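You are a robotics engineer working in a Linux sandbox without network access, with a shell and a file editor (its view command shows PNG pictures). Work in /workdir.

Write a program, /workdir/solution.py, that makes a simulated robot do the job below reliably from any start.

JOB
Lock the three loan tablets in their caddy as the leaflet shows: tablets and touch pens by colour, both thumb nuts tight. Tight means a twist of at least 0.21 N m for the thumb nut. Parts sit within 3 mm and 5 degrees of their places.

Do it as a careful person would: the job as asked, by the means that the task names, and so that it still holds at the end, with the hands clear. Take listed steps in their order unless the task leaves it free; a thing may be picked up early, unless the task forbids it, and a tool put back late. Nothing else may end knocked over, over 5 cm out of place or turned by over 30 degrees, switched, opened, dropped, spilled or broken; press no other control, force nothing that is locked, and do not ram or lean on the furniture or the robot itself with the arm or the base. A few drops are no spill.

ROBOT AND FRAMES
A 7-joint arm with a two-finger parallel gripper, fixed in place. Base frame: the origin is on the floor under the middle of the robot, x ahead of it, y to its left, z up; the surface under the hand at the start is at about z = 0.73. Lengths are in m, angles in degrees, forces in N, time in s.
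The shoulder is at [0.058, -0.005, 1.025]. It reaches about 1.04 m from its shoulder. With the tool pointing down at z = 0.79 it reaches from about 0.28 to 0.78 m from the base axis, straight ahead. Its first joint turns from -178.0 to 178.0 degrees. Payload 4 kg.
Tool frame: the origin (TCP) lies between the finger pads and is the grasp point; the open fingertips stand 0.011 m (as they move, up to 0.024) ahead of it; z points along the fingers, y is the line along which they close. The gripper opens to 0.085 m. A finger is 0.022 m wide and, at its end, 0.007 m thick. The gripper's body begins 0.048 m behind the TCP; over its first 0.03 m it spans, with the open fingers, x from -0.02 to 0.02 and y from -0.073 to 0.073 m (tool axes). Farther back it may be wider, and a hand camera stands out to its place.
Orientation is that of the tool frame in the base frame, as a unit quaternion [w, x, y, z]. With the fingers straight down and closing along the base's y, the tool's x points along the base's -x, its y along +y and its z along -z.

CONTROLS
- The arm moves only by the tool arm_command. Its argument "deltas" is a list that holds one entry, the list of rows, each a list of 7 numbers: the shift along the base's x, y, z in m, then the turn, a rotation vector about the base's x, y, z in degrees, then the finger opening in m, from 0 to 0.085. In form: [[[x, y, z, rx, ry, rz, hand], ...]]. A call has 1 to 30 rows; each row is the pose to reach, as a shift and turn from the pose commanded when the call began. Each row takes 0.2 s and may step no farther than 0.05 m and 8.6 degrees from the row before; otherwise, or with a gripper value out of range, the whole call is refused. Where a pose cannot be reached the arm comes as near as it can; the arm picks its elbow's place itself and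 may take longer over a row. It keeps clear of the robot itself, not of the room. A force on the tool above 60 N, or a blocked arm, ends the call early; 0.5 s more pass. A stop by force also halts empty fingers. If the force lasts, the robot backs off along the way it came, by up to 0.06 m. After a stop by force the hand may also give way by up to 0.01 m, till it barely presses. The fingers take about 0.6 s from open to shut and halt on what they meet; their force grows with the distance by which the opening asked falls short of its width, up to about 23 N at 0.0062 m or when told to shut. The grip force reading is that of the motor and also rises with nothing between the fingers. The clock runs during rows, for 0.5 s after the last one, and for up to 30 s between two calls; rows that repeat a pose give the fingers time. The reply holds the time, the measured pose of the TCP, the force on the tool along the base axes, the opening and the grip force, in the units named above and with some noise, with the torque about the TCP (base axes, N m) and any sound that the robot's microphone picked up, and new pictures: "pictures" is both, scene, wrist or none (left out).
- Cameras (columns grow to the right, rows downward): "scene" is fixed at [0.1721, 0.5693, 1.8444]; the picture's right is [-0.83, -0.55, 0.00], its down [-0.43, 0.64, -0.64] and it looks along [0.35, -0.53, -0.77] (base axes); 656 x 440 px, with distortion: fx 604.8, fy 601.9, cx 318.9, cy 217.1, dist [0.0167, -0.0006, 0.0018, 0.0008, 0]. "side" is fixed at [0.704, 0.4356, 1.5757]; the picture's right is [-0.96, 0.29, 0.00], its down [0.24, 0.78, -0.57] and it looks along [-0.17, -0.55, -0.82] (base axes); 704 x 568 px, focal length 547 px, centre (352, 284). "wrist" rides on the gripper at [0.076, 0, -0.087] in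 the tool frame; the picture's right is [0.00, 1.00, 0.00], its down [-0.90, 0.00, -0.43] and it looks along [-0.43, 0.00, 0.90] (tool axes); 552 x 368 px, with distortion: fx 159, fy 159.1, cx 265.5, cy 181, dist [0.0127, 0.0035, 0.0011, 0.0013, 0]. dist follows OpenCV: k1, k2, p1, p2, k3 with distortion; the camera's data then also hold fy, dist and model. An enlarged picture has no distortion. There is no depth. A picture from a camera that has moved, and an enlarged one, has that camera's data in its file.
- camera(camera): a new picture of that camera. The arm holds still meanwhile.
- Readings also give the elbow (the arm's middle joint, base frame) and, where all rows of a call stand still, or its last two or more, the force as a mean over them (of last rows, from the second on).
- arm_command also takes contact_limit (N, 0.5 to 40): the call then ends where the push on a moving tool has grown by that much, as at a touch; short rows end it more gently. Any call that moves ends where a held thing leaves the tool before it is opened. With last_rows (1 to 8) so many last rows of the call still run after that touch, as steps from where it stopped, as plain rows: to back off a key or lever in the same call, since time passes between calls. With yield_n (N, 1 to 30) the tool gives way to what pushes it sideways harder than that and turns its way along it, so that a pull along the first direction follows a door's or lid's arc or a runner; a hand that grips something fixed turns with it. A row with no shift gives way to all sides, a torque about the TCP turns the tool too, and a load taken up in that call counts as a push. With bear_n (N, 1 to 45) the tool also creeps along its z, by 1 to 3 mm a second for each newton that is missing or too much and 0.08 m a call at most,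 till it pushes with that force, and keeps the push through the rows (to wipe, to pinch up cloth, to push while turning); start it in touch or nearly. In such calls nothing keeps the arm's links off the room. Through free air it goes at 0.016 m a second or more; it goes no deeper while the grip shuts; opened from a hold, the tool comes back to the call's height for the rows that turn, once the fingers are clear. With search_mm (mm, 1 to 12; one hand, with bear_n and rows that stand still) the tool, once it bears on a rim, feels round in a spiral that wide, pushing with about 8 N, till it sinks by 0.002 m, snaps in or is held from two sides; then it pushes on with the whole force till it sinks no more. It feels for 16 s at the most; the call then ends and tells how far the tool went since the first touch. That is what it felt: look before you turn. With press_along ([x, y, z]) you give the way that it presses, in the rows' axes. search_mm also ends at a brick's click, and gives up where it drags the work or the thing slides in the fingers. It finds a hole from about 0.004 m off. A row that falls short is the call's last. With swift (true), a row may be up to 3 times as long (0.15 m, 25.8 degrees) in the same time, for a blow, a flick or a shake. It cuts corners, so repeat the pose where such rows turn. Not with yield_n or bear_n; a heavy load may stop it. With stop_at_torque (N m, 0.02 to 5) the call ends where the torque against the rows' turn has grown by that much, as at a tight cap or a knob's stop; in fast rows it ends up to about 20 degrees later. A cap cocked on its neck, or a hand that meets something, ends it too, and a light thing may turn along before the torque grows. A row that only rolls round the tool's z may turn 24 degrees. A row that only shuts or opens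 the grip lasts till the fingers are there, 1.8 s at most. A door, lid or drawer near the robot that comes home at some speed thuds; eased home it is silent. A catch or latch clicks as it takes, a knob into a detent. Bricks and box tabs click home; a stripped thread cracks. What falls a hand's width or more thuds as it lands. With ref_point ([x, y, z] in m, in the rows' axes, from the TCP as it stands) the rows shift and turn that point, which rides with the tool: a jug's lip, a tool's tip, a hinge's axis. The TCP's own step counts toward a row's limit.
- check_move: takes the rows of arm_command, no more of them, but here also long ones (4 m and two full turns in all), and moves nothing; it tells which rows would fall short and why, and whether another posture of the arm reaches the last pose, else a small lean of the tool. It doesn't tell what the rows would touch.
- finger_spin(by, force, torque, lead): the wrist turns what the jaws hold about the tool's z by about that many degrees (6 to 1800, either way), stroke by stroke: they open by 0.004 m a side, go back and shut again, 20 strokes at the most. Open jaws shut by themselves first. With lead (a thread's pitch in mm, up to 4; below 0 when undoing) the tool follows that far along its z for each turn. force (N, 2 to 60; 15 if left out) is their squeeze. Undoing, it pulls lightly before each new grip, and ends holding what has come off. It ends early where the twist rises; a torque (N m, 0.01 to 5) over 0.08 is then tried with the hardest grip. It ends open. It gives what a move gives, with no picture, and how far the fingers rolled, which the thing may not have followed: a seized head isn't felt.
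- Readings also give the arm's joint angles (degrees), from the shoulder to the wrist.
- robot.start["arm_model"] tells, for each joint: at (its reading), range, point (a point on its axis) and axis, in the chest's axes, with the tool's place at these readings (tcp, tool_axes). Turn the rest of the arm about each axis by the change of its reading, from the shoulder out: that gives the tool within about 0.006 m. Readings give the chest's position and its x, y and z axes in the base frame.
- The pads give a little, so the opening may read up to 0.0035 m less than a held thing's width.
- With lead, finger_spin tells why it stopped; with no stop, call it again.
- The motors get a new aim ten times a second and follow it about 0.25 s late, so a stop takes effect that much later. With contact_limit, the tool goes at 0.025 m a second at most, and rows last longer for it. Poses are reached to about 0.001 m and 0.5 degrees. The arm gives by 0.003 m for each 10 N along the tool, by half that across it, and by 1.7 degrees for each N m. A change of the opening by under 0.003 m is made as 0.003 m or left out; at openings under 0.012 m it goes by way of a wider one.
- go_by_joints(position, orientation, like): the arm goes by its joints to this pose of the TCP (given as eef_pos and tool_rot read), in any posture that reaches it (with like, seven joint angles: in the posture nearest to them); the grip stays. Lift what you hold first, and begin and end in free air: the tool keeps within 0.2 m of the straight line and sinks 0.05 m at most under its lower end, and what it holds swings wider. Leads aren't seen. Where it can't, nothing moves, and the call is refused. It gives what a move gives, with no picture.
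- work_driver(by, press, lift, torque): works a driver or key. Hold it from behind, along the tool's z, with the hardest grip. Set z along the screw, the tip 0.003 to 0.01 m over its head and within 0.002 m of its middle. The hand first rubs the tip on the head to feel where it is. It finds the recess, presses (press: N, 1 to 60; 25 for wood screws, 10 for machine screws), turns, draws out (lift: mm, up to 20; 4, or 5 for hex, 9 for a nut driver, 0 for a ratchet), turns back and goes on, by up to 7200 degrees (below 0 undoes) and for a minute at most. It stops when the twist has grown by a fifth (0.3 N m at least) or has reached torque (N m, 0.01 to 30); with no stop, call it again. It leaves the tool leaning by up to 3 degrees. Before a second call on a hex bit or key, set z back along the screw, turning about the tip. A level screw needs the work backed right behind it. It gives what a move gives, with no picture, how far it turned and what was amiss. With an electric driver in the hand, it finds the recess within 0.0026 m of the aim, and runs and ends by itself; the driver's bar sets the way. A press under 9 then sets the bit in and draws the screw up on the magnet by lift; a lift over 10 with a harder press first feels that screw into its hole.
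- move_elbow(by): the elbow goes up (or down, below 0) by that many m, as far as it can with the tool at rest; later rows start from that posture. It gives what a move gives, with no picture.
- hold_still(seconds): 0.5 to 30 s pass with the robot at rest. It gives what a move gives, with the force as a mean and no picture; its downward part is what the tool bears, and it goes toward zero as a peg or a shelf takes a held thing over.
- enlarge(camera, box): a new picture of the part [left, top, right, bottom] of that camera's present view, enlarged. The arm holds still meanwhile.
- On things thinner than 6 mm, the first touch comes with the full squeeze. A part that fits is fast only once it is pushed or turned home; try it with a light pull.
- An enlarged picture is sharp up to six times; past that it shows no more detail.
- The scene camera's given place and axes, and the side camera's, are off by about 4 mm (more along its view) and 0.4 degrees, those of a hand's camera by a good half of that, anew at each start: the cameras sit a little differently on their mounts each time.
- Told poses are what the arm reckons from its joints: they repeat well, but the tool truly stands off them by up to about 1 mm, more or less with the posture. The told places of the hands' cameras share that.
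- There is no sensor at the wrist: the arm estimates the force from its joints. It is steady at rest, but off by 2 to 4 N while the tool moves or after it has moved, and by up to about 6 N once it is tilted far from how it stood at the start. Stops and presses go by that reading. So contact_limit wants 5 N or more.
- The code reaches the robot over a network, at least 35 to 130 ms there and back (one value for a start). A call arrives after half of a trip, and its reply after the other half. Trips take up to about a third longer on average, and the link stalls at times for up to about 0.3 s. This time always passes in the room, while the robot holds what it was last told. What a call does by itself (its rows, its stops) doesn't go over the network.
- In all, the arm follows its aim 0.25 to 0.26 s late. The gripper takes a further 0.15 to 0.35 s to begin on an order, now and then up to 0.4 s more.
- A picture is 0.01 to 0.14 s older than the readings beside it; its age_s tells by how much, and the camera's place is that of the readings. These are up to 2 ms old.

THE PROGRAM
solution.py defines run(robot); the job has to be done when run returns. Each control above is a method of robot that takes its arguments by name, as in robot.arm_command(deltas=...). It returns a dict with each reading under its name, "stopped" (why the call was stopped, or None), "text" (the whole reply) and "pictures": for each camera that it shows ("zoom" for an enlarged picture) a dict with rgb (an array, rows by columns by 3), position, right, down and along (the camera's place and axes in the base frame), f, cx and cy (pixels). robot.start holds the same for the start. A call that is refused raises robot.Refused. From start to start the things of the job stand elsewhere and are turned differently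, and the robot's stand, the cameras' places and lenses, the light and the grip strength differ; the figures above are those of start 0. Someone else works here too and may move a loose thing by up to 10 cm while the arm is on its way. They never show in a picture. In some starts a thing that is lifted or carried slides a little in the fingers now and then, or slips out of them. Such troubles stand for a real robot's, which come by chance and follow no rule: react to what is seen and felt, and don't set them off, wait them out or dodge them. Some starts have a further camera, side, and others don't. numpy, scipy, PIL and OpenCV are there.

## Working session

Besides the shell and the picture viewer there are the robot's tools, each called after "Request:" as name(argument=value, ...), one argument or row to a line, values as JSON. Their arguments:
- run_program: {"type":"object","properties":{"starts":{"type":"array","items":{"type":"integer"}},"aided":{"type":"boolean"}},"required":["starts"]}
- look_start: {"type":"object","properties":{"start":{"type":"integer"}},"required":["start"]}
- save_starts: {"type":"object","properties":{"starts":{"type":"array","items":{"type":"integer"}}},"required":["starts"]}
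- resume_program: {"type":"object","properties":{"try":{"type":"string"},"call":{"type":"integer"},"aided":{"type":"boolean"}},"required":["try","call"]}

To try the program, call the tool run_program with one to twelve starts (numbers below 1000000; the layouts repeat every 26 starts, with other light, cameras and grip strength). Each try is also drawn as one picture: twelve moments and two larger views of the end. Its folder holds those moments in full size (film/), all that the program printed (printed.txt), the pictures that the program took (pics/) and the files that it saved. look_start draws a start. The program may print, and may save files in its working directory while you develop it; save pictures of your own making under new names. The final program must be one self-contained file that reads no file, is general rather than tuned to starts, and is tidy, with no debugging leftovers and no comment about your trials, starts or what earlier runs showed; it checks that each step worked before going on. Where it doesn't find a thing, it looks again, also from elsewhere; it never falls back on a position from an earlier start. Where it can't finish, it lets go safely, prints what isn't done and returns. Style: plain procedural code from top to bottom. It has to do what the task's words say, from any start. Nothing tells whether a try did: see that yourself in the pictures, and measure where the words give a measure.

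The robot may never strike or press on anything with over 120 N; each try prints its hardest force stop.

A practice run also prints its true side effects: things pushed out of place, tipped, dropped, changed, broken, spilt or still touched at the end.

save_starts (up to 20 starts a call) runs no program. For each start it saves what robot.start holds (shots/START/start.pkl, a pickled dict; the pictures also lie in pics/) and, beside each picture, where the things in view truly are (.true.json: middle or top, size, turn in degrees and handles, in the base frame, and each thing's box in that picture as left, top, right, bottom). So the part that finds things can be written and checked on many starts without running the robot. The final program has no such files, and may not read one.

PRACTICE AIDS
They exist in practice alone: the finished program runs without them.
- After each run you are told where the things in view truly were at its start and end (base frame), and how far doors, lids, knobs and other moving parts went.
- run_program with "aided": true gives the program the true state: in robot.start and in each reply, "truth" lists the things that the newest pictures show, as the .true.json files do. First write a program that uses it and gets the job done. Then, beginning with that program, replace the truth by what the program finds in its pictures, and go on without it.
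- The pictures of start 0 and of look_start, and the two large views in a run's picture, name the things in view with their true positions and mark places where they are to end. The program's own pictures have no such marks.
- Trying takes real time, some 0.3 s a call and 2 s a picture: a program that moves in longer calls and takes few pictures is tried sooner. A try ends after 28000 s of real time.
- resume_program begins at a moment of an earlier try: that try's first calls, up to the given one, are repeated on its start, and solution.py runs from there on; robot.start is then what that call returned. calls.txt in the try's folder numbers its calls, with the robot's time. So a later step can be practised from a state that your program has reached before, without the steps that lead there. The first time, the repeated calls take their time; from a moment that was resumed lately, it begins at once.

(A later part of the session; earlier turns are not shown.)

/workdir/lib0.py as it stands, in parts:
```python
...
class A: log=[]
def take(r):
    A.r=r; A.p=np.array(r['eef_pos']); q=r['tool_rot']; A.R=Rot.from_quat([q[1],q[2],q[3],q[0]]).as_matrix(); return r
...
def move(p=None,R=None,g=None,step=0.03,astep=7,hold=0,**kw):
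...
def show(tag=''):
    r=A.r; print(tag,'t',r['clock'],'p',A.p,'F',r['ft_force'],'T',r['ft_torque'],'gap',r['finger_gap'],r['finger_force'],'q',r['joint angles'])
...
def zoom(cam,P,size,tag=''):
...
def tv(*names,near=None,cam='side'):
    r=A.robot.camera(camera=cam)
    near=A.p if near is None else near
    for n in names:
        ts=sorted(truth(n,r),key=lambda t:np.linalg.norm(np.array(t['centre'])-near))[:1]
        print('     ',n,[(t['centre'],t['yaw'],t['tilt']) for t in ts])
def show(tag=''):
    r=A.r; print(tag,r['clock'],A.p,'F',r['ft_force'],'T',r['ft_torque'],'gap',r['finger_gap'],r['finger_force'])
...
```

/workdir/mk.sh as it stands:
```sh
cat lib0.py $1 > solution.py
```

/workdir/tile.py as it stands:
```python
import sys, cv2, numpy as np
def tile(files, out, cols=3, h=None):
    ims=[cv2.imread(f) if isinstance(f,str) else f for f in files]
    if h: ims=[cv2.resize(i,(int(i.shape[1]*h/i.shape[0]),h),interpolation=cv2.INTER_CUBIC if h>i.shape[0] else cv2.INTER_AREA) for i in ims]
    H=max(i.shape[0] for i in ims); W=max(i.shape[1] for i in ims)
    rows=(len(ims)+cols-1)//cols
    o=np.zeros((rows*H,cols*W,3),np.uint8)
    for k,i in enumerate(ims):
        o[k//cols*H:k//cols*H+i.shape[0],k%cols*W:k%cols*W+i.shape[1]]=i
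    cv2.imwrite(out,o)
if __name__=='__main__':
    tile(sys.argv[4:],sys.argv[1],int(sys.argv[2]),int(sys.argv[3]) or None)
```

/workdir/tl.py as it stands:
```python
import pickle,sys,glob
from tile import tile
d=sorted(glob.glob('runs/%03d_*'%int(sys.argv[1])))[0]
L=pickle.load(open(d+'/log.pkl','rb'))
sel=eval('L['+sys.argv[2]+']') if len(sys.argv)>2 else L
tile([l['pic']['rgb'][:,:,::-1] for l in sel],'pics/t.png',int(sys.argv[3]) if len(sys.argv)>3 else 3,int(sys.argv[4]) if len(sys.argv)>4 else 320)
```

```bash
cd /workdir && ls && ls runs && cat lib0.py && cat e1.py
```

```text
e1.py
geo1.py
geo2.py
geo3.py
geo4.py
lay.py
lib0.py
mk.sh
pics
runs
shots
solution.py
start0
tile.py
tl.py
x005.npy
x009.npy
001_start0
004_start0
005_start0
006_start0
007_start0
008_start0
009_start0
010_start0
011_start0
012_start0
import numpy as np, cv2, pickle
from scipy.spatial.transform import Rotation as Rot
np.set_printoptions(precision=4, suppress=True, linewidth=160)
DOWN=np.diag([1.,-1,-1])
def rz(a): return Rot.from_euler('z',a,degrees=True).as_matrix()
def ry(a): return Rot.from_euler('y',a,degrees=True).as_matrix()
def rx(a): return Rot.from_euler('x',a,degrees=True).as_matrix()
def ori(yaw,tilt=0): return rz(yaw)@ry(-tilt)@DOWN
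def quat(R): q=Rot.from_matrix(R).as_quat(); return [float(q[3]),*map(float,q[:3])]
class A: log=[]
def take(r):
    A.r=r; A.p=np.array(r['eef_pos']); q=r['tool_rot']; A.R=Rot.from_quat([q[1],q[2],q[3],q[0]]).as_matrix(); return r
def init(robot,g=0.085):
    A.robot=robot; take(robot.start); A.g=g
def home():
    move(A.p*[1,1,0]+[0,0,1.1])
    az=np.degrees(np.arctan2(A.p[1],A.p[0]-.06))
    take(A.robot.go_by_joints(position=list(map(float,rz(az)@[0.4,0,1.1]+[.06,0,0])),orientation=quat(ori(az)),like=[az,15,0,85,0,80,0]))
def move(p=None,R=None,g=None,step=0.03,astep=7,hold=0,**kw):
    p=A.p if p is None else np.array(p,float); R=A.R if R is None else R
    if g is not None: A.g=g
    d=p-A.p; w=Rot.from_matrix(R@A.R.T).as_rotvec(degrees=True)
    n=int(max(1,np.ceil(np.linalg.norm(d)/step),np.ceil(np.linalg.norm(w)/astep)))
    k=int(np.ceil((n+hold)/30)); m=int(np.ceil(n/k))
    for j in range(k):
        rows=[[*(d/k*(i+1)/m),*(w/k*(i+1)/m),A.g] for i in range(m)]
        if j==k-1: rows+=[rows[-1]]*min(hold,30-m)
        r=take(A.robot.arm_command(deltas=[[list(map(float,x)) for x in rows]],**kw))
        if r['stopped']: print('STOP',r['stopped']); break
    return r
def show(tag=''):
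    r=A.r; print(tag,'t',r['clock'],'p',A.p,'F',r['ft_force'],'T',r['ft_torque'],'gap',r['finger_gap'],r['finger_force'],'q',r['joint angles'])
def proj(c,P):
    v=np.array(P)-c['position']; z=v@np.array(c['along'])
    return np.stack([c['cx']+c['f']*(v@np.array(c['right']))/z,c['cy']+c.get('fy',c['f'])*(v@np.array(c['down']))/z],-1)
def wcam():
    c=dict(A.robot.start['pictures']['wrist'])
    c['position']=A.p+A.R@[.076,0,-.087]; c['right']=A.R@[0,1,0]; c['down']=A.R@[-.9026,0,-.4305]; c['along']=A.R@[-.4305,0,.9026]
    return c
def zoom(cam,P,size,tag=''):
    c=A.robot.start['pictures'][cam] if cam!='wrist' else wcam()
    H,W=c['rgb'].shape[:2]
    u=proj(c,P); h=size*c['f']/((np.array(P)-c['position'])@np.array(c['along']))/2; w=h*W/H
    u=np.clip(u,10,[W-10,H-10])
    b=[max(0,u[0]-w),max(0,u[1]-h),min(W,u[0]+w),min(H,u[1]+h)]
    r=A.robot.enlarge(camera=cam,box=[int(x) for x in b])
    A.log.append(dict(tag=tag,cam=cam,pic=r['pictures']['zoom'],r=A.r,zr={k:v for k,v in r.items() if k!='pictures'}))
    return r['pictures']['zoom']
def dump(): pickle.dump(A.log,open('log.pkl','wb'))
def view(P,yaw,tilt,dist):
    R=ori(yaw,tilt); d=R@np.array([-.25,0,.968])
    move(np.array(P)-d*dist-R@[.076,0,-.087],R,hold=2)
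def truth(name,r=None):
    return [t for t in (r or A.robot.start)['truth'] if t['name']==name]
def goto(p,R=None,g=None,n=2,**kw):
    R=A.R if R is None else R
    move(p,R,g,hold=2,**kw)
    for i in range(n):
        e=np.linalg.norm(A.p-p)*1000; a=Rot.from_matrix(R@A.R.T).magnitude()*57.3
        if e<.15 and a<.15: break
        pass
        move(p,R,hold=2)
def tshow(*names):
    r=A.robot.camera(camera='side')
    for n in names: print('   ',n,[(t['centre'],t['yaw'],t['tilt']) for t in truth(n,r)])
def tv(*names,near=None,cam='side'):
    r=A.robot.camera(camera=cam)
    near=A.p if near is None else near
    for n in names:
        ts=sorted(truth(n,r),key=lambda t:np.linalg.norm(np.array(t['centre'])-near))[:1]
        print('     ',n,[(t['centre'],t['yaw'],t['tilt']) for t in ts])
def show(tag=''):
    r=A.r; print(tag,r['clock'],A.p,'F',r['ft_force'],'T',r['ft_torque'],'gap',r['finger_gap'],r['finger_force'])
def raw(rows,**kw):
    r=take(A.robot.arm_command(deltas=[[[*map(float,x),A.g] for x in rows]],**kw)); return r
def msg(r): print('   MSG',[l for l in r['text'].split('\n') if not any(l.startswith(k) for k in ('clock','eef','tool_rot','ft_','finger_','joint','elbow','chest'))])
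S=np.array([.64115,-.32716,0]); BY=.266
def run(robot):
    init(robot,.04)
    T=30
    move([.5,-.25,1.0],ori(-35,10))
    R=ori(-35,T); N=np.array([.429,-.193,.730+.0095]); H=np.array([-.002,0,.0225-.005]); P=N-R@H
    move(P+[0,0,.22],R,.045); move(P+[0,0,.03]); move(P,step=.005,contact_limit=8); show('down'); H=A.R.T@(N-A.p); print(H)
    move(g=0); show('shut'); tv('thumb nut')
    move(A.p+[0,0,.22],step=.02); tv('thumb nut'); zoom('wrist',A.p,.06)
    Q=S+rz(BY)@[0,-.088,.8985+.0095]; az=-35; W=40
    R=ori(az+W,T)
    move(Q-R@H+[0,0,.04],R,step=.02); goto(Q-R@H+[0,0,.003],R); show('over'); tv('thumb nut')
    r=move(Q-R@H-[0,0,.008],step=.003,contact_limit=6); show('ins'); tv('thumb nut'); zoom('side',A.p,.08)
    C=A.p+A.R@H; print('axis',C)
    def arc(a0,a1,dz,n,g,**kw):
        A.g=g
        rows=[[0]*6]
        p0=A.cp; R0=ori(a0,T)
        for s in list(np.linspace(0,1,n+1)[1:]):
            s=(s+(1-np.cos(s*np.pi))/2)/2
            a=a0+(a1-a0)*s; p=C+[0,0,dz*s]-ori(a,T)@H
            rows.append([*(p-p0),0,0,a-a0])
        A.cp=p
        return raw(rows,**kw)
    A.cp=A.p.copy()
    for i in range(31):
        dz=-1.25e-3*2*W/360
        r=arc(az+W,az-W,dz,16,0,stop_at_torque=.3); C[2]+=dz
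        print(i,r['clock'],((A.p+A.R@H-C)*1000).round(1),r['ft_force'],r['ft_torque'],r['finger_gap'],r['stopped'])
        if i%4==0 or i>24: tv('thumb nut')
        a=az-W
        if r['stopped']:
            a=np.degrees(np.arctan2(A.R[1,0],A.R[0,0])); print('yaw',a); A.cp=A.p.copy()
            take(robot.hold_still(seconds=1)); show('still')
        r=arc(a,az+W,0,14,.04)
        if r['stopped'] or i>24: show('back')
    tv('caddy base'); print(A.r['joint angles'])
    dump()
```

Request:
resume_program(
  try="012_start0",
  call=110,
  aided=true,
)

```text
start 0: the program crashed; ended at 198 s after 8 calls; force stops 0; side effects: caddy nut0 is still touched; picture: runs/013_start0/film.png
truly, at the start (base frame, m): caddy base middle [0.627, -0.327, 0.815], turned -90.0 degrees; loan tablet middle [0.605, -0.017, 0.803], turned -90.0 degrees; loan tablet middle [0.605, 0.015, 0.803], turned -90.0 degrees; loan tablet middle [0.605, 0.048, 0.803], turned -90.0 degrees; divider middle [0.605, 0.08, 0.776], turned -90.0 degrees; divider middle [0.605, 0.107, 0.776], turned -90.0 degrees; divider middle [0.605, 0.134, 0.776], turned -90.0 degrees; divider middle [0.605, 0.161, 0.776], turned -90.0 degrees; touch pen middle [0.63, 0.22, 0.789], turned -90.0 degrees; touch pen middle [0.67, 0.22, 0.789], turned -90.0 degrees; touch pen middle [0.71, 0.22, 0.789], turned -90.0 degrees; lock bar middle [0.652, -0.162, 0.736], turned 9.0 degrees; spacer sleeve middle [0.744, 0.222, 0.748], turned 137.0 degrees; spacer sleeve middle [0.739, 0.18, 0.748], turned -32.0 degrees; thumb nut middle [0.429, -0.193, 0.737], turned 105.0 degrees; thumb nut middle [0.445, -0.104, 0.737], turned -85.0 degrees
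truly, at the end (base frame, m): caddy base middle [0.627, -0.327, 0.815], turned -90.0 degrees; loan tablet middle [0.605, -0.017, 0.803], turned -90.0 degrees; loan tablet middle [0.605, 0.015, 0.803], turned -90.0 degrees; loan tablet middle [0.605, 0.048, 0.803], turned -90.0 degrees; divider middle [0.605, 0.08, 0.776], turned -90.0 degrees; divider middle [0.605, 0.107, 0.776], turned -90.0 degrees; divider middle [0.605, 0.134, 0.776], turned -90.0 degrees; divider middle [0.605, 0.161, 0.776], turned -90.0 degrees; touch pen middle [0.513, -0.368, 0.791], turned -90.0 degrees; touch pen middle [0.515, -0.286, 0.791], turned -90.0 degrees; touch pen middle [0.513, -0.328, 0.791], turned -90.0 degrees; lock bar middle [0.642, -0.328, 0.882], turned -90.0 degrees; spacer sleeve middle [0.64, -0.239, 0.858], turned 102.0 degrees; spacer sleeve middle [0.642, -0.415, 0.858], turned -65.0 degrees; thumb nut middle [0.429, -0.192, 0.957], turned 105.0 degrees; thumb nut middle [0.445, -0.104, 0.737], turned -85.0 degrees
down 193.3 [ 0.4242 -0.189   0.7557] F [-1.4, 0.8, 1.6] T [0.13, 0.13, 0.04] gap 0.0452 0.0
[-0.0027  0.0005  0.0171]
shut 194.9 [ 0.4241 -0.1889  0.7559] F [-1.4, 0.8, 1.2] T [0.13, 0.1, 0.03] gap 0.0292 22.4
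      thumb nut [([0.429, -0.192, 0.737], 105.0, 0)]
      thumb nut [([0.429, -0.192, 0.957], 105.0, 0)]
Traceback (most recent call last):
  File "solution.py", line 85, in run
    move(A.p+[0,0,.22],step=.02); tv('thumb nut'); zoom('wrist',A.p,.06)
                                                   ~~~~^^^^^^^^^^^^^^^^^
  File "solution.py", line 41, in zoom
    c=A.robot.start['pictures'][cam] if cam!='wrist' else wcam()
                                                          ~~~~^^
  File "solution.py", line 37, in wcam
    c=dict(A.robot.start['pictures']['wrist'])
           ~~~~~~~~~~~~~~~~~~~~~~~~~^^^^^^^^^
KeyError: 'wrist'
```

```bash
cd /workdir && python3 - <<'E'
s=open('lib0.py').read()
s=s.replace("    A.robot=robot; take(robot.start); A.g=g","    A.robot=robot; take(robot.start); A.g=g\n    A.pics=dict(robot.start.get('pictures') or {})\n    for c in ('wrist','side','scene'):\n        if c not in A.pics:\n            try: A.pics[c]=robot.camera(camera=c)['pictures'][c]\n            except Exception as e: print('no',c)")
s=s.replace("A.robot.start['pictures']","A.pics")
open('lib0.py','w').write(s)
E
sh mk.sh e1.py
```

```text
(no output)
```

Request:
resume_program(
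  try="012_start0",
  call=110,
  aided=true,
)

```text
start 0: the program ran to its end; ended at 506 s after 99 calls; force stops 0; side effects: none; picture: runs/014_start0/film.png
truly, at the start (base frame, m): caddy base middle [0.627, -0.327, 0.815], turned -90.0 degrees; loan tablet middle [0.605, -0.017, 0.803], turned -90.0 degrees; loan tablet middle [0.605, 0.015, 0.803], turned -90.0 degrees; loan tablet middle [0.605, 0.048, 0.803], turned -90.0 degrees; divider middle [0.605, 0.08, 0.776], turned -90.0 degrees; divider middle [0.605, 0.107, 0.776], turned -90.0 degrees; divider middle [0.605, 0.134, 0.776], turned -90.0 degrees; divider middle [0.605, 0.161, 0.776], turned -90.0 degrees; touch pen middle [0.63, 0.22, 0.789], turned -90.0 degrees; touch pen middle [0.67, 0.22, 0.789], turned -90.0 degrees; touch pen middle [0.71, 0.22, 0.789], turned -90.0 degrees; lock bar middle [0.652, -0.162, 0.736], turned 9.0 degrees; spacer sleeve middle [0.744, 0.222, 0.748], turned 137.0 degrees; spacer sleeve middle [0.739, 0.18, 0.748], turned -32.0 degrees; thumb nut middle [0.429, -0.193, 0.737], turned 105.0 degrees; thumb nut middle [0.445, -0.104, 0.737], turned -85.0 degrees
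truly, at the end (base frame, m): caddy base middle [0.639, -0.327, 0.815], turned -84.0 degrees; loan tablet middle [0.605, -0.017, 0.803], turned -90.0 degrees; loan tablet middle [0.605, 0.015, 0.803], turned -90.0 degrees; loan tablet middle [0.605, 0.048, 0.803], turned -90.0 degrees; divider middle [0.605, 0.08, 0.776], turned -90.0 degrees; divider middle [0.605, 0.107, 0.776], turned -90.0 degrees; divider middle [0.605, 0.134, 0.776], turned -90.0 degrees; divider middle [0.605, 0.161, 0.776], turned -90.0 degrees; touch pen middle [0.532, -0.379, 0.791], turned -85.0 degrees; touch pen middle [0.524, -0.294, 0.791], turned -84.0 degrees; touch pen middle [0.525, -0.338, 0.791], turned -85.0 degrees; lock bar middle [0.653, -0.326, 0.882], turned -84.0 degrees; spacer sleeve middle [0.644, -0.238, 0.858], turned 107.0 degrees; spacer sleeve middle [0.661, -0.413, 0.858], turned -59.0 degrees; thumb nut middle [0.74, -0.386, 0.763], turned 76.0 degrees; thumb nut middle [0.445, -0.104, 0.737], turned -85.0 degrees
-0.394, 0.763], 71.0, 0)]
17 377.1 [-1.  1.  3.] [-4.3, 1.9, 3.7] [0.38, 0.0, 0.09] 0.0 None
18 387.8 [-0.3  2.   3. ] [-4.9, 4.1, 3.8] [0.1, -0.36, 0.18] 0.0 None
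19 397.1 [0.  2.1 3.1] [-5.0, 4.1, 3.8] [0.13, -0.15, 0.24] 0.0 None
20 406.6 [-1.5  1.6  3.1] [-6.9, 2.6, 2.1] [0.18, -0.25, 0.32] 0.0 None
      thumb nut [([0.728, -0.393, 0.763], 72.0, 0)]
21 415.6 [-0.9  1.9  3.2] [-6.4, 3.1, 3.5] [0.24, -0.11, 0.18] 0.0 None
22 425.3 [-0.6  1.7  3.1] [-5.7, 4.4, 4.5] [0.14, -0.1, 0.22] 0.0 None
23 436.5 [-0.6  2.5  3.1] [-7.7, 4.2, 3.0] [0.0, -0.37, 0.24] 0.0 None
24 442.1 [-0.7 -1.3  1.4] [-1.1, 1.1, 0.7] [0.0, 0.03, -0.05] 0.0 stopped in row 1: the torque grew by the amount asked; the commanded pose is now the measured one
      thumb nut [([0.73, -0.391, 0.763], 73.0, 0)]
yaw 4.923799194816466
still 443.8 [ 0.634  -0.4161  0.9198] F [-1.0, 1.2, 0.7] T [-0.02, 0.05, -0.06] gap 0.0 19.2
25 453.5 [-0.4  2.5  3.4] [-4.3, 3.1, 3.3] [0.24, 0.03, 0.16] 0.0 None
      thumb nut [([0.73, -0.391, 0.763], 73.0, 0)]
back 458.4 [ 0.634  -0.4148  0.9176] F [-1.4, -0.3, -0.3] T [0.22, -0.12, 0.08] gap 0.04 0.0
26 462.9 [-1.5  1.   2.3] [-6.1, 2.7, 1.5] [0.12, -0.1, 0.26] 0.0 None
      thumb nut [([0.731, -0.391, 0.763], 73.0, 0)]
back 467.6 [ 0.6347 -0.4149  0.9175] F [-1.0, 2.2, -1.6] T [-0.22, -0.2, -0.12] gap 0.04 0.0
27 470.9 [0.1 1.3 1.1] [-1.1, 0.1, -1.0] [0.05, -0.17, 0.07] 0.0 stopped in row 8: the torque grew by the amount asked; the commanded pose is now the measured one
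      thumb nut [([0.732, -0.39, 0.763], 74.0, 0)]
yaw -24.427236750817713
still 472.5 [ 0.6357 -0.4103  0.9183] F [-1.4, 0.1, -0.8] T [0.07, -0.21, 0.08] gap 0.0 18.5
back 476.7 [ 0.6342 -0.4142  0.9166] F [-0.7, 1.5, -1.0] T [-0.09, -0.02, 0.02] gap 0.04 0.1
28 481.0 [-0.3 -0.7 -0.2] [-1.5, -1.1, -1.7] [0.0, -0.01, 0.08] 0.0 None
      thumb nut [([0.732, -0.39, 0.763], 74.0, 0)]
back 485.3 [ 0.6338 -0.4153  0.9171] F [0.0, 1.4, 0.5] T [-0.1, 0.14, -0.01] gap 0.04 0.0
29 491.6 [-0.8 -0.5 -0. ] [-1.0, -1.2, -2.9] [0.22, -0.15, 0.19] 0.0 None
      thumb nut [([0.74, -0.386, 0.763], 76.0, 0)]
back 496.4 [ 0.6341 -0.4147  0.9169] F [-0.4, 1.1, 0.0] T [-0.04, 0.14, -0.06] gap 0.04 0.0
30 502.1 [ 0.3  0.  -0.6] [-1.1, -0.6, -1.9] [0.17, -0.11, 0.2] 0.0 None
      thumb nut [([0.74, -0.386, 0.763], 76.0, 0)]
back 506.2 [ 0.6339 -0.4148  0.9164] F [0.4, 0.4, -0.9] T [0.14, 0.09, 0.16] gap 0.04 0.1
      caddy base [([0.639, -0.327, 0.815], -84.0, 0)]
[-56.2, 50.0, -22.8, 64.7, -7.0, 47.6, 53.1]
```

```bash
cd /workdir && head -50 runs/014_start0/printed.txt; python3 tl.py 014_start0 : 2 400
```

```text
down 193.6 [ 0.4244 -0.1878  0.756 ] F [-2.1, 0.3, 1.1] T [0.06, -0.06, 0.12] gap 0.0452 0.0
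[-0.0023  0.0017  0.0177]
shut 195.3 [ 0.4239 -0.1879  0.7559] F [-1.6, 0.3, 0.4] T [0.15, -0.01, 0.06] gap 0.0292 22.4
      thumb nut [([0.43, -0.192, 0.737], 104.0, 0)]
      thumb nut [([0.43, -0.192, 0.957], 104.0, 0)]
over 205.8 [ 0.635  -0.4142  0.9275] F [0.6, 0.4, 0.8] T [0.01, 0.36, 0.08] gap 0.0292 22.7
      thumb nut [([0.642, -0.413, 0.909], 144.0, 0)]
STOP stopped in row 4: the force on the tool changed by as much as was asked; the commanded pose now lies on the row's line, as far along as the tool got
ins 207.3 [ 0.6346 -0.4144  0.925 ] F [0.5, -0.2, 2.0] T [0.04, 0.45, 0.06] gap 0.0292 22.9
      thumb nut [([0.642, -0.413, 0.906], 144.0, 1)]
axis [ 0.6415 -0.4154  0.9085]
0 212.3 [-0.5  0.6  0.3] [-1.1, -0.3, -0.7] [0.08, -0.1, 0.09] 0.0292 None
      thumb nut [([0.643, -0.414, 0.906], 64.0, 0)]
1 222.3 [-0.8 -0.3  3.4] [-2.4, 0.6, 2.9] [-0.01, 0.11, 0.0] 0.0264 None
2 233.6 [ 0.4  0.6 -0.3] [-1.5, -0.3, -2.1] [0.1, -0.11, 0.21] 0.0 None
3 242.5 [0.2 0.7 0.1] [-1.7, -0.4, -2.7] [0.13, -0.16, 0.24] 0.0 None
4 252.2 [0.3 0.5 0.6] [-1.8, 2.5, 0.8] [0.15, -0.02, 0.08] 0.0 None
      thumb nut [([0.723, -0.396, 0.763], 70.0, 0)]
5 261.6 [0.7 1.2 0.5] [-1.0, 0.3, 1.0] [0.08, -0.07, 0.09] 0.0 None
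6 268.4 [0.1 0.2 1.1] [-1.0, -0.4, -0.3] [0.17, -0.1, 0.1] 0.0 stopped in row 6: the torque grew by the amount asked; the commanded pose is now the measured one
yaw -10.852078981614143
still 270.0 [ 0.6348 -0.4129  0.924 ] F [-0.8, -0.4, -0.5] T [0.15, -0.08, 0.09] gap 0.0 18.8
7 280.3 [-0.7  0.1  1.8] [-4.3, 1.0, 2.3] [0.21, -0.09, 0.27] 0.0 None
8 290.7 [-1.   0.4  1.3] [-4.9, 0.9, 3.1] [0.34, -0.22, 0.14] 0.0 None
      thumb nut [([0.723, -0.395, 0.763], 70.0, 0)]
9 300.6 [-0.7  0.8  1.7] [-2.8, 1.3, 2.7] [0.14, 0.01, -0.02] 0.0 None
10 309.6 [-0.6  0.9  1.8] [-3.8, 1.1, 2.2] [0.07, -0.06, 0.24] 0.0 None
11 320.1 [-0.   1.2  1.9] [-4.5, 0.6, 3.1] [0.19, -0.19, 0.21] 0.0 None
12 327.0 [-0.9 -0.8  1.6] [-1.3, 0.7, 0.5] [0.03, -0.03, 0.01] 0.0 stopped in row 4: the held thing left the tool; the commanded pose is now the measured one
      thumb nut [([0.724, -0.395, 0.763], 71.0, 0)]
yaw -2.678444350856224
still 328.6 [ 0.6336 -0.4147  0.9229] F [-1.0, 0.8, 0.1] T [0.02, -0.03, 0.01] gap 0.0 19.1
13 337.2 [-1.3  0.5  2.8] [-6.3, 2.2, 3.9] [0.02, -0.1, 0.14] 0.0 None
14 346.6 [-1.4  0.6  2.9] [-7.3, 2.6, 3.4] [0.11, -0.16, 0.26] 0.0 None
15 357.6 [-1.3  1.3  2.4] [-5.9, 3.0, 4.9] [0.2, -0.17, 0.17] 0.0 None
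16 367.6 [-0.4  1.5  2.8] [-5.1, 2.5, 3.8] [0.17, -0.09, 0.2] 0.0 None
      thumb nut [([0.726, -0.394, 0.763], 71.0, 0)]
17 377.1 [-1.  1.  3.] [-4.3, 1.9, 3.7] [0.38, 0.0, 0.09] 0.0 None
18 387.8 [-0.3  2.   3. ] [-4.9, 4.1, 3.8] [0.1, -0.36, 0.18] 0.0 None
19 397.1 [0.  2.1 3.1] [-5.0, 4.1, 3.8] [0.13, -0.15, 0.24] 0.0 None
20 406.6 [-1.5  1.6  3.1] [-6.9, 2.6, 2.1] [0.18, -0.25, 0.32] 0.0 None
      thumb nut [([0.728, -0.393, 0.763], 72.0, 0)]
21 415.6 [-0.9  1.9  3.2] [-6.4, 3.1, 3.5] [0.24, -0.11, 0.18] 0.0 None
22 425.3 [-0.6  1.7  3.1] [-5.7, 4.4, 4.5] [0.14, -0.1, 0.22] 0.0 None
23 436.5 [-0.6  2.5  3.1] [-7.7, 4.2, 3.0] [0.0, -0.37, 0.24] 0.0 None
24 442.1 [-0.7 -1.3  1.4] [-1.1, 1.1, 0.7] [0.0, 0.03, -0.05] 0.0 stopped in row 1: the torque grew by the amount asked; the commanded pose is now the measured one
      thumb nut [([0.73, -0.391, 0.763], 73.0, 0)]
yaw 4.923799194816466
still 443.8 [ 0.634  -0.4161  0.9198] F [-1.0, 1.2, 0.7] T [-0.02, 0.05, -0.06] gap 0.0 19.2
25 453.5 [-0.4  2.5  3.4] [-4.3, 3.1, 3.3] [0.24, 0.03, 0.16] 0.0 NoneTraceback (most recent call last):
  File "/workdir/tl.py", line 3, in <module>
    d=sorted(glob.glob('runs/%03d_*'%int(sys.argv[1])))[0]
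                                     ~~~^^^^^^^^^^^^^
ValueError: invalid literal for int() with base 10: '014_start0'
```

View /workdir/pics/t.png

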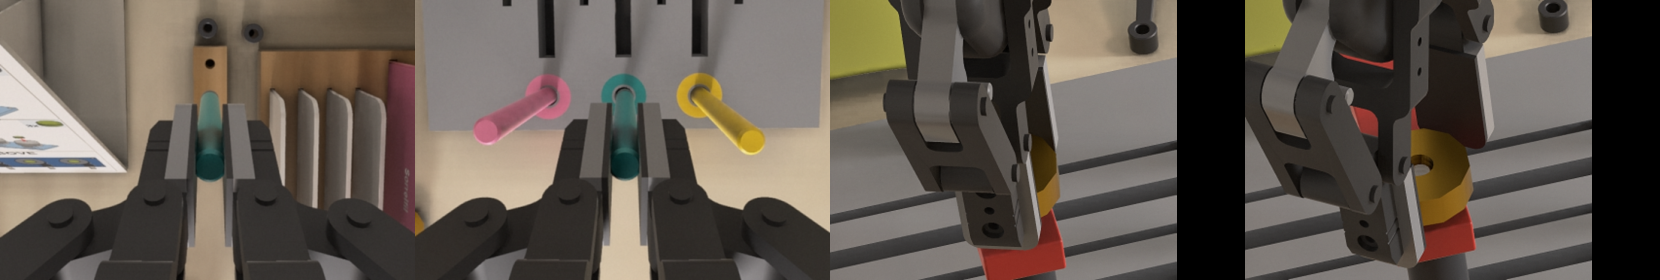

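```bash
cd /workdir && python3 tl.py 14 : 2 400
```

```text
(no output)
```

View /workdir/pics/t.png

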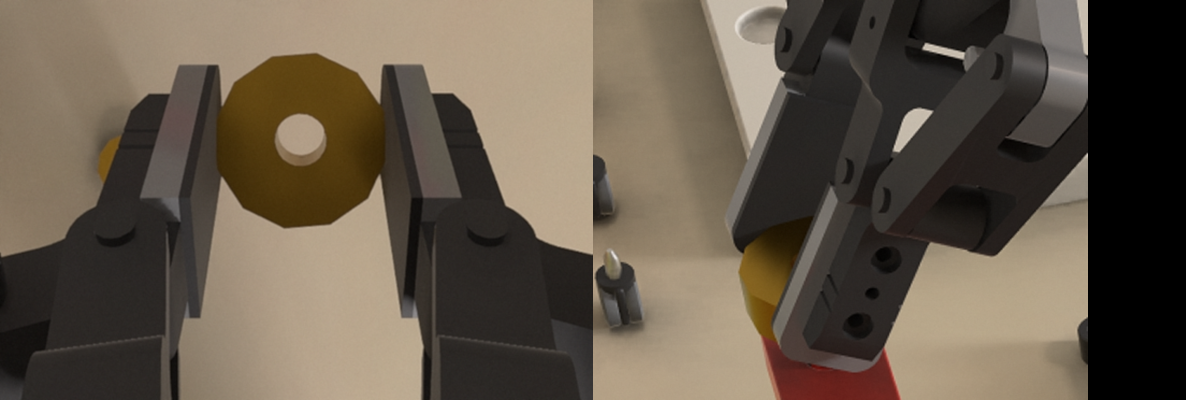

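```bash
cd /workdir && python3 - <<'E'
s=open('e1.py').read()
s=s.replace("move(g=0); show('shut'); tv('thumb nut')","move(g=0); show('shut'); tv('thumb nut'); H=A.R.T@(N-A.p); H[1]=0")
s=s.replace("r=move(Q-R@H-[0,0,.008],step=.003,contact_limit=6); show('ins'); tv('thumb nut'); zoom('side',A.p,.08)",
"r=move(Q-R@H-[0,0,.008],step=.003,contact_limit=8); show('ins'); tv('thumb nut'); zoom('side',A.p,.08)")
s=s.replace("for i in range(31):","for i in range(33):")
s=s.replace("        a=az-W\n","        a=az-W\n        if r['finger_gap']<.02: break\n")
open('e1.py','w').write(s)
E
sh mk.sh e1.py
```

```text
(no output)
```

Request:
resume_program(
  try="012_start0",
  call=110,
  aided=true,
)

```text
start 0: the program ran to its end; ended at 512 s after 112 calls; force stops 0; side effects: caddy bar is still touched; picture: runs/015_start0/film.png
truly, at the start (base frame, m): caddy base middle [0.627, -0.327, 0.815], turned -90.0 degrees; loan tablet middle [0.605, -0.017, 0.803], turned -90.0 degrees; loan tablet middle [0.605, 0.015, 0.803], turned -90.0 degrees; loan tablet middle [0.605, 0.048, 0.803], turned -90.0 degrees; divider middle [0.605, 0.08, 0.776], turned -90.0 degrees; divider middle [0.605, 0.107, 0.776], turned -90.0 degrees; divider middle [0.605, 0.134, 0.776], turned -90.0 degrees; divider middle [0.605, 0.161, 0.776], turned -90.0 degrees; touch pen middle [0.63, 0.22, 0.789], turned -90.0 degrees; touch pen middle [0.67, 0.22, 0.789], turned -90.0 degrees; touch pen middle [0.71, 0.22, 0.789], turned -90.0 degrees; lock bar middle [0.652, -0.162, 0.736], turned 9.0 degrees; spacer sleeve middle [0.744, 0.222, 0.748], turned 137.0 degrees; spacer sleeve middle [0.739, 0.18, 0.748], turned -32.0 degrees; thumb nut middle [0.429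, -0.193, 0.737], turned 105.0 degrees; thumb nut middle [0.445, -0.104, 0.737], turned -85.0 degrees
truly, at the end (base frame, m): caddy base middle [0.626, -0.327, 0.815], turned -90.0 degrees; loan tablet middle [0.605, -0.017, 0.803], turned -90.0 degrees; loan tablet middle [0.605, 0.015, 0.803], turned -90.0 degrees; loan tablet middle [0.605, 0.048, 0.803], turned -90.0 degrees; divider middle [0.605, 0.08, 0.776], turned -90.0 degrees; divider middle [0.605, 0.107, 0.776], turned -90.0 degrees; divider middle [0.605, 0.134, 0.776], turned -90.0 degrees; divider middle [0.605, 0.161, 0.776], turned -90.0 degrees; touch pen middle [0.512, -0.367, 0.791], turned -91.0 degrees; touch pen middle [0.516, -0.284, 0.791], turned -90.0 degrees; touch pen middle [0.513, -0.327, 0.791], turned -91.0 degrees; lock bar middle [0.64, -0.327, 0.882], turned -90.0 degrees; spacer sleeve middle [0.641, -0.239, 0.858], turned 102.0 degrees; spacer sleeve middle [0.64, -0.415, 0.858], turned -65.0 degrees; thumb nut middle [0.64, -0.415, 0.895], turned 108.0 degrees; thumb nut middle [0.445, -0.104, 0.737], turned -85.0 degrees
]
25 440.8 [-0.7 -1.2 -0.4] [-4.2, -3.7, -1.3] [0.18, -0.23, 0.28] 0.03 None
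      thumb nut [([0.64, -0.415, 0.896], 164.0, 0)]
back 444.8 [ 0.6341 -0.4158  0.9137] F [-0.8, 1.7, -0.4] T [-0.07, 0.01, -0.11] gap 0.04 0.1
26 449.4 [-0.1 -1.1  0.1] [-1.9, -1.4, -1.0] [0.13, -0.09, 0.21] 0.0296 stopped in row 11: the torque grew by the amount asked; the commanded pose is now the measured one
      thumb nut [([0.64, -0.415, 0.896], 121.0, 0)]
yaw -38.568615057248266
still 451.1 [ 0.6355 -0.4117  0.9137] F [-1.5, -0.7, -0.9] T [0.24, -0.14, 0.2] gap 0.0296 23.0
back 455.1 [ 0.6343 -0.4159  0.9132] F [0.2, 0.9, 0.1] T [0.01, 0.06, -0.02] gap 0.0408 0.0
27 463.1 [-0.7 -1.8  0.4] [-1.4, -4.4, -2.3] [0.19, -0.17, 0.29] 0.03 None
      thumb nut [([0.64, -0.415, 0.896], 41.0, 0)]
back 467.1 [ 0.6337 -0.4162  0.913 ] F [-0.7, 1.4, -1.0] T [0.01, -0.05, 0.04] gap 0.04 0.0
28 471.9 [-0.7 -1.5  0.2] [-3.0, -4.7, -1.4] [0.17, -0.16, 0.2] 0.0296 None
      thumb nut [([0.64, -0.415, 0.896], -38.0, 0)]
back 475.9 [ 0.6342 -0.4155  0.9128] F [-0.4, 0.8, -0.9] T [0.04, 0.07, 0.1] gap 0.04 0.0
29 480.3 [-1.3 -1.7  0.8] [-1.7, -2.6, -0.9] [0.1, -0.09, 0.09] 0.0292 None
      thumb nut [([0.64, -0.415, 0.895], -119.0, 0)]
back 484.2 [ 0.6339 -0.4165  0.9128] F [-2.1, 0.4, 0.4] T [0.13, -0.12, -0.05] gap 0.0404 0.0
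30 489.7 [-1.2 -1.8  0.8] [-3.7, -3.7, 0.0] [0.24, -0.28, 0.28] 0.03 None
      thumb nut [([0.64, -0.415, 0.895], 161.0, 0)]
back 493.8 [ 0.6339 -0.4161  0.9129] F [-0.1, 0.3, 0.7] T [0.22, 0.15, -0.02] gap 0.04 0.6
31 499.0 [-0.7 -0.9  1.1] [-1.3, -0.4, -0.7] [0.16, -0.26, 0.05] 0.0292 stopped in row 12: the torque grew by the amount asked; the commanded pose is now the measured one
      thumb nut [([0.64, -0.415, 0.895], 119.0, 0)]
yaw -45.05191658182178
still 500.7 [ 0.6354 -0.411   0.9133] F [-0.4, -0.3, -1.9] T [-0.18, -0.02, 0.09] gap 0.0292 23.0
back 504.6 [ 0.6342 -0.4163  0.9127] F [0.1, 2.0, 0.4] T [-0.15, -0.01, -0.17] gap 0.0404 0.1
32 506.7 [ 0.3 -0.3  1.6] [0.4, -0.1, -0.2] [0.18, -0.05, -0.06] 0.0296 stopped in row 5: the torque grew by the amount asked; the commanded pose is now the measured one
      thumb nut [([0.64, -0.415, 0.895], 108.0, 0)]
yaw -5.857028537453515
still 508.4 [ 0.6342 -0.4148  0.9135] F [0.5, 0.0, -1.1] T [0.19, -0.04, -0.05] gap 0.0296 22.9
back 512.1 [ 0.6338 -0.4156  0.9125] F [0.1, 0.2, 1.6] T [0.11, 0.09, 0.07] gap 0.04 0.1
      caddy base [([0.626, -0.327, 0.815], -90.0, 0)]
[-57.7, 50.4, -24.5, 66.1, -6.8, 45.5, 53.8]
```

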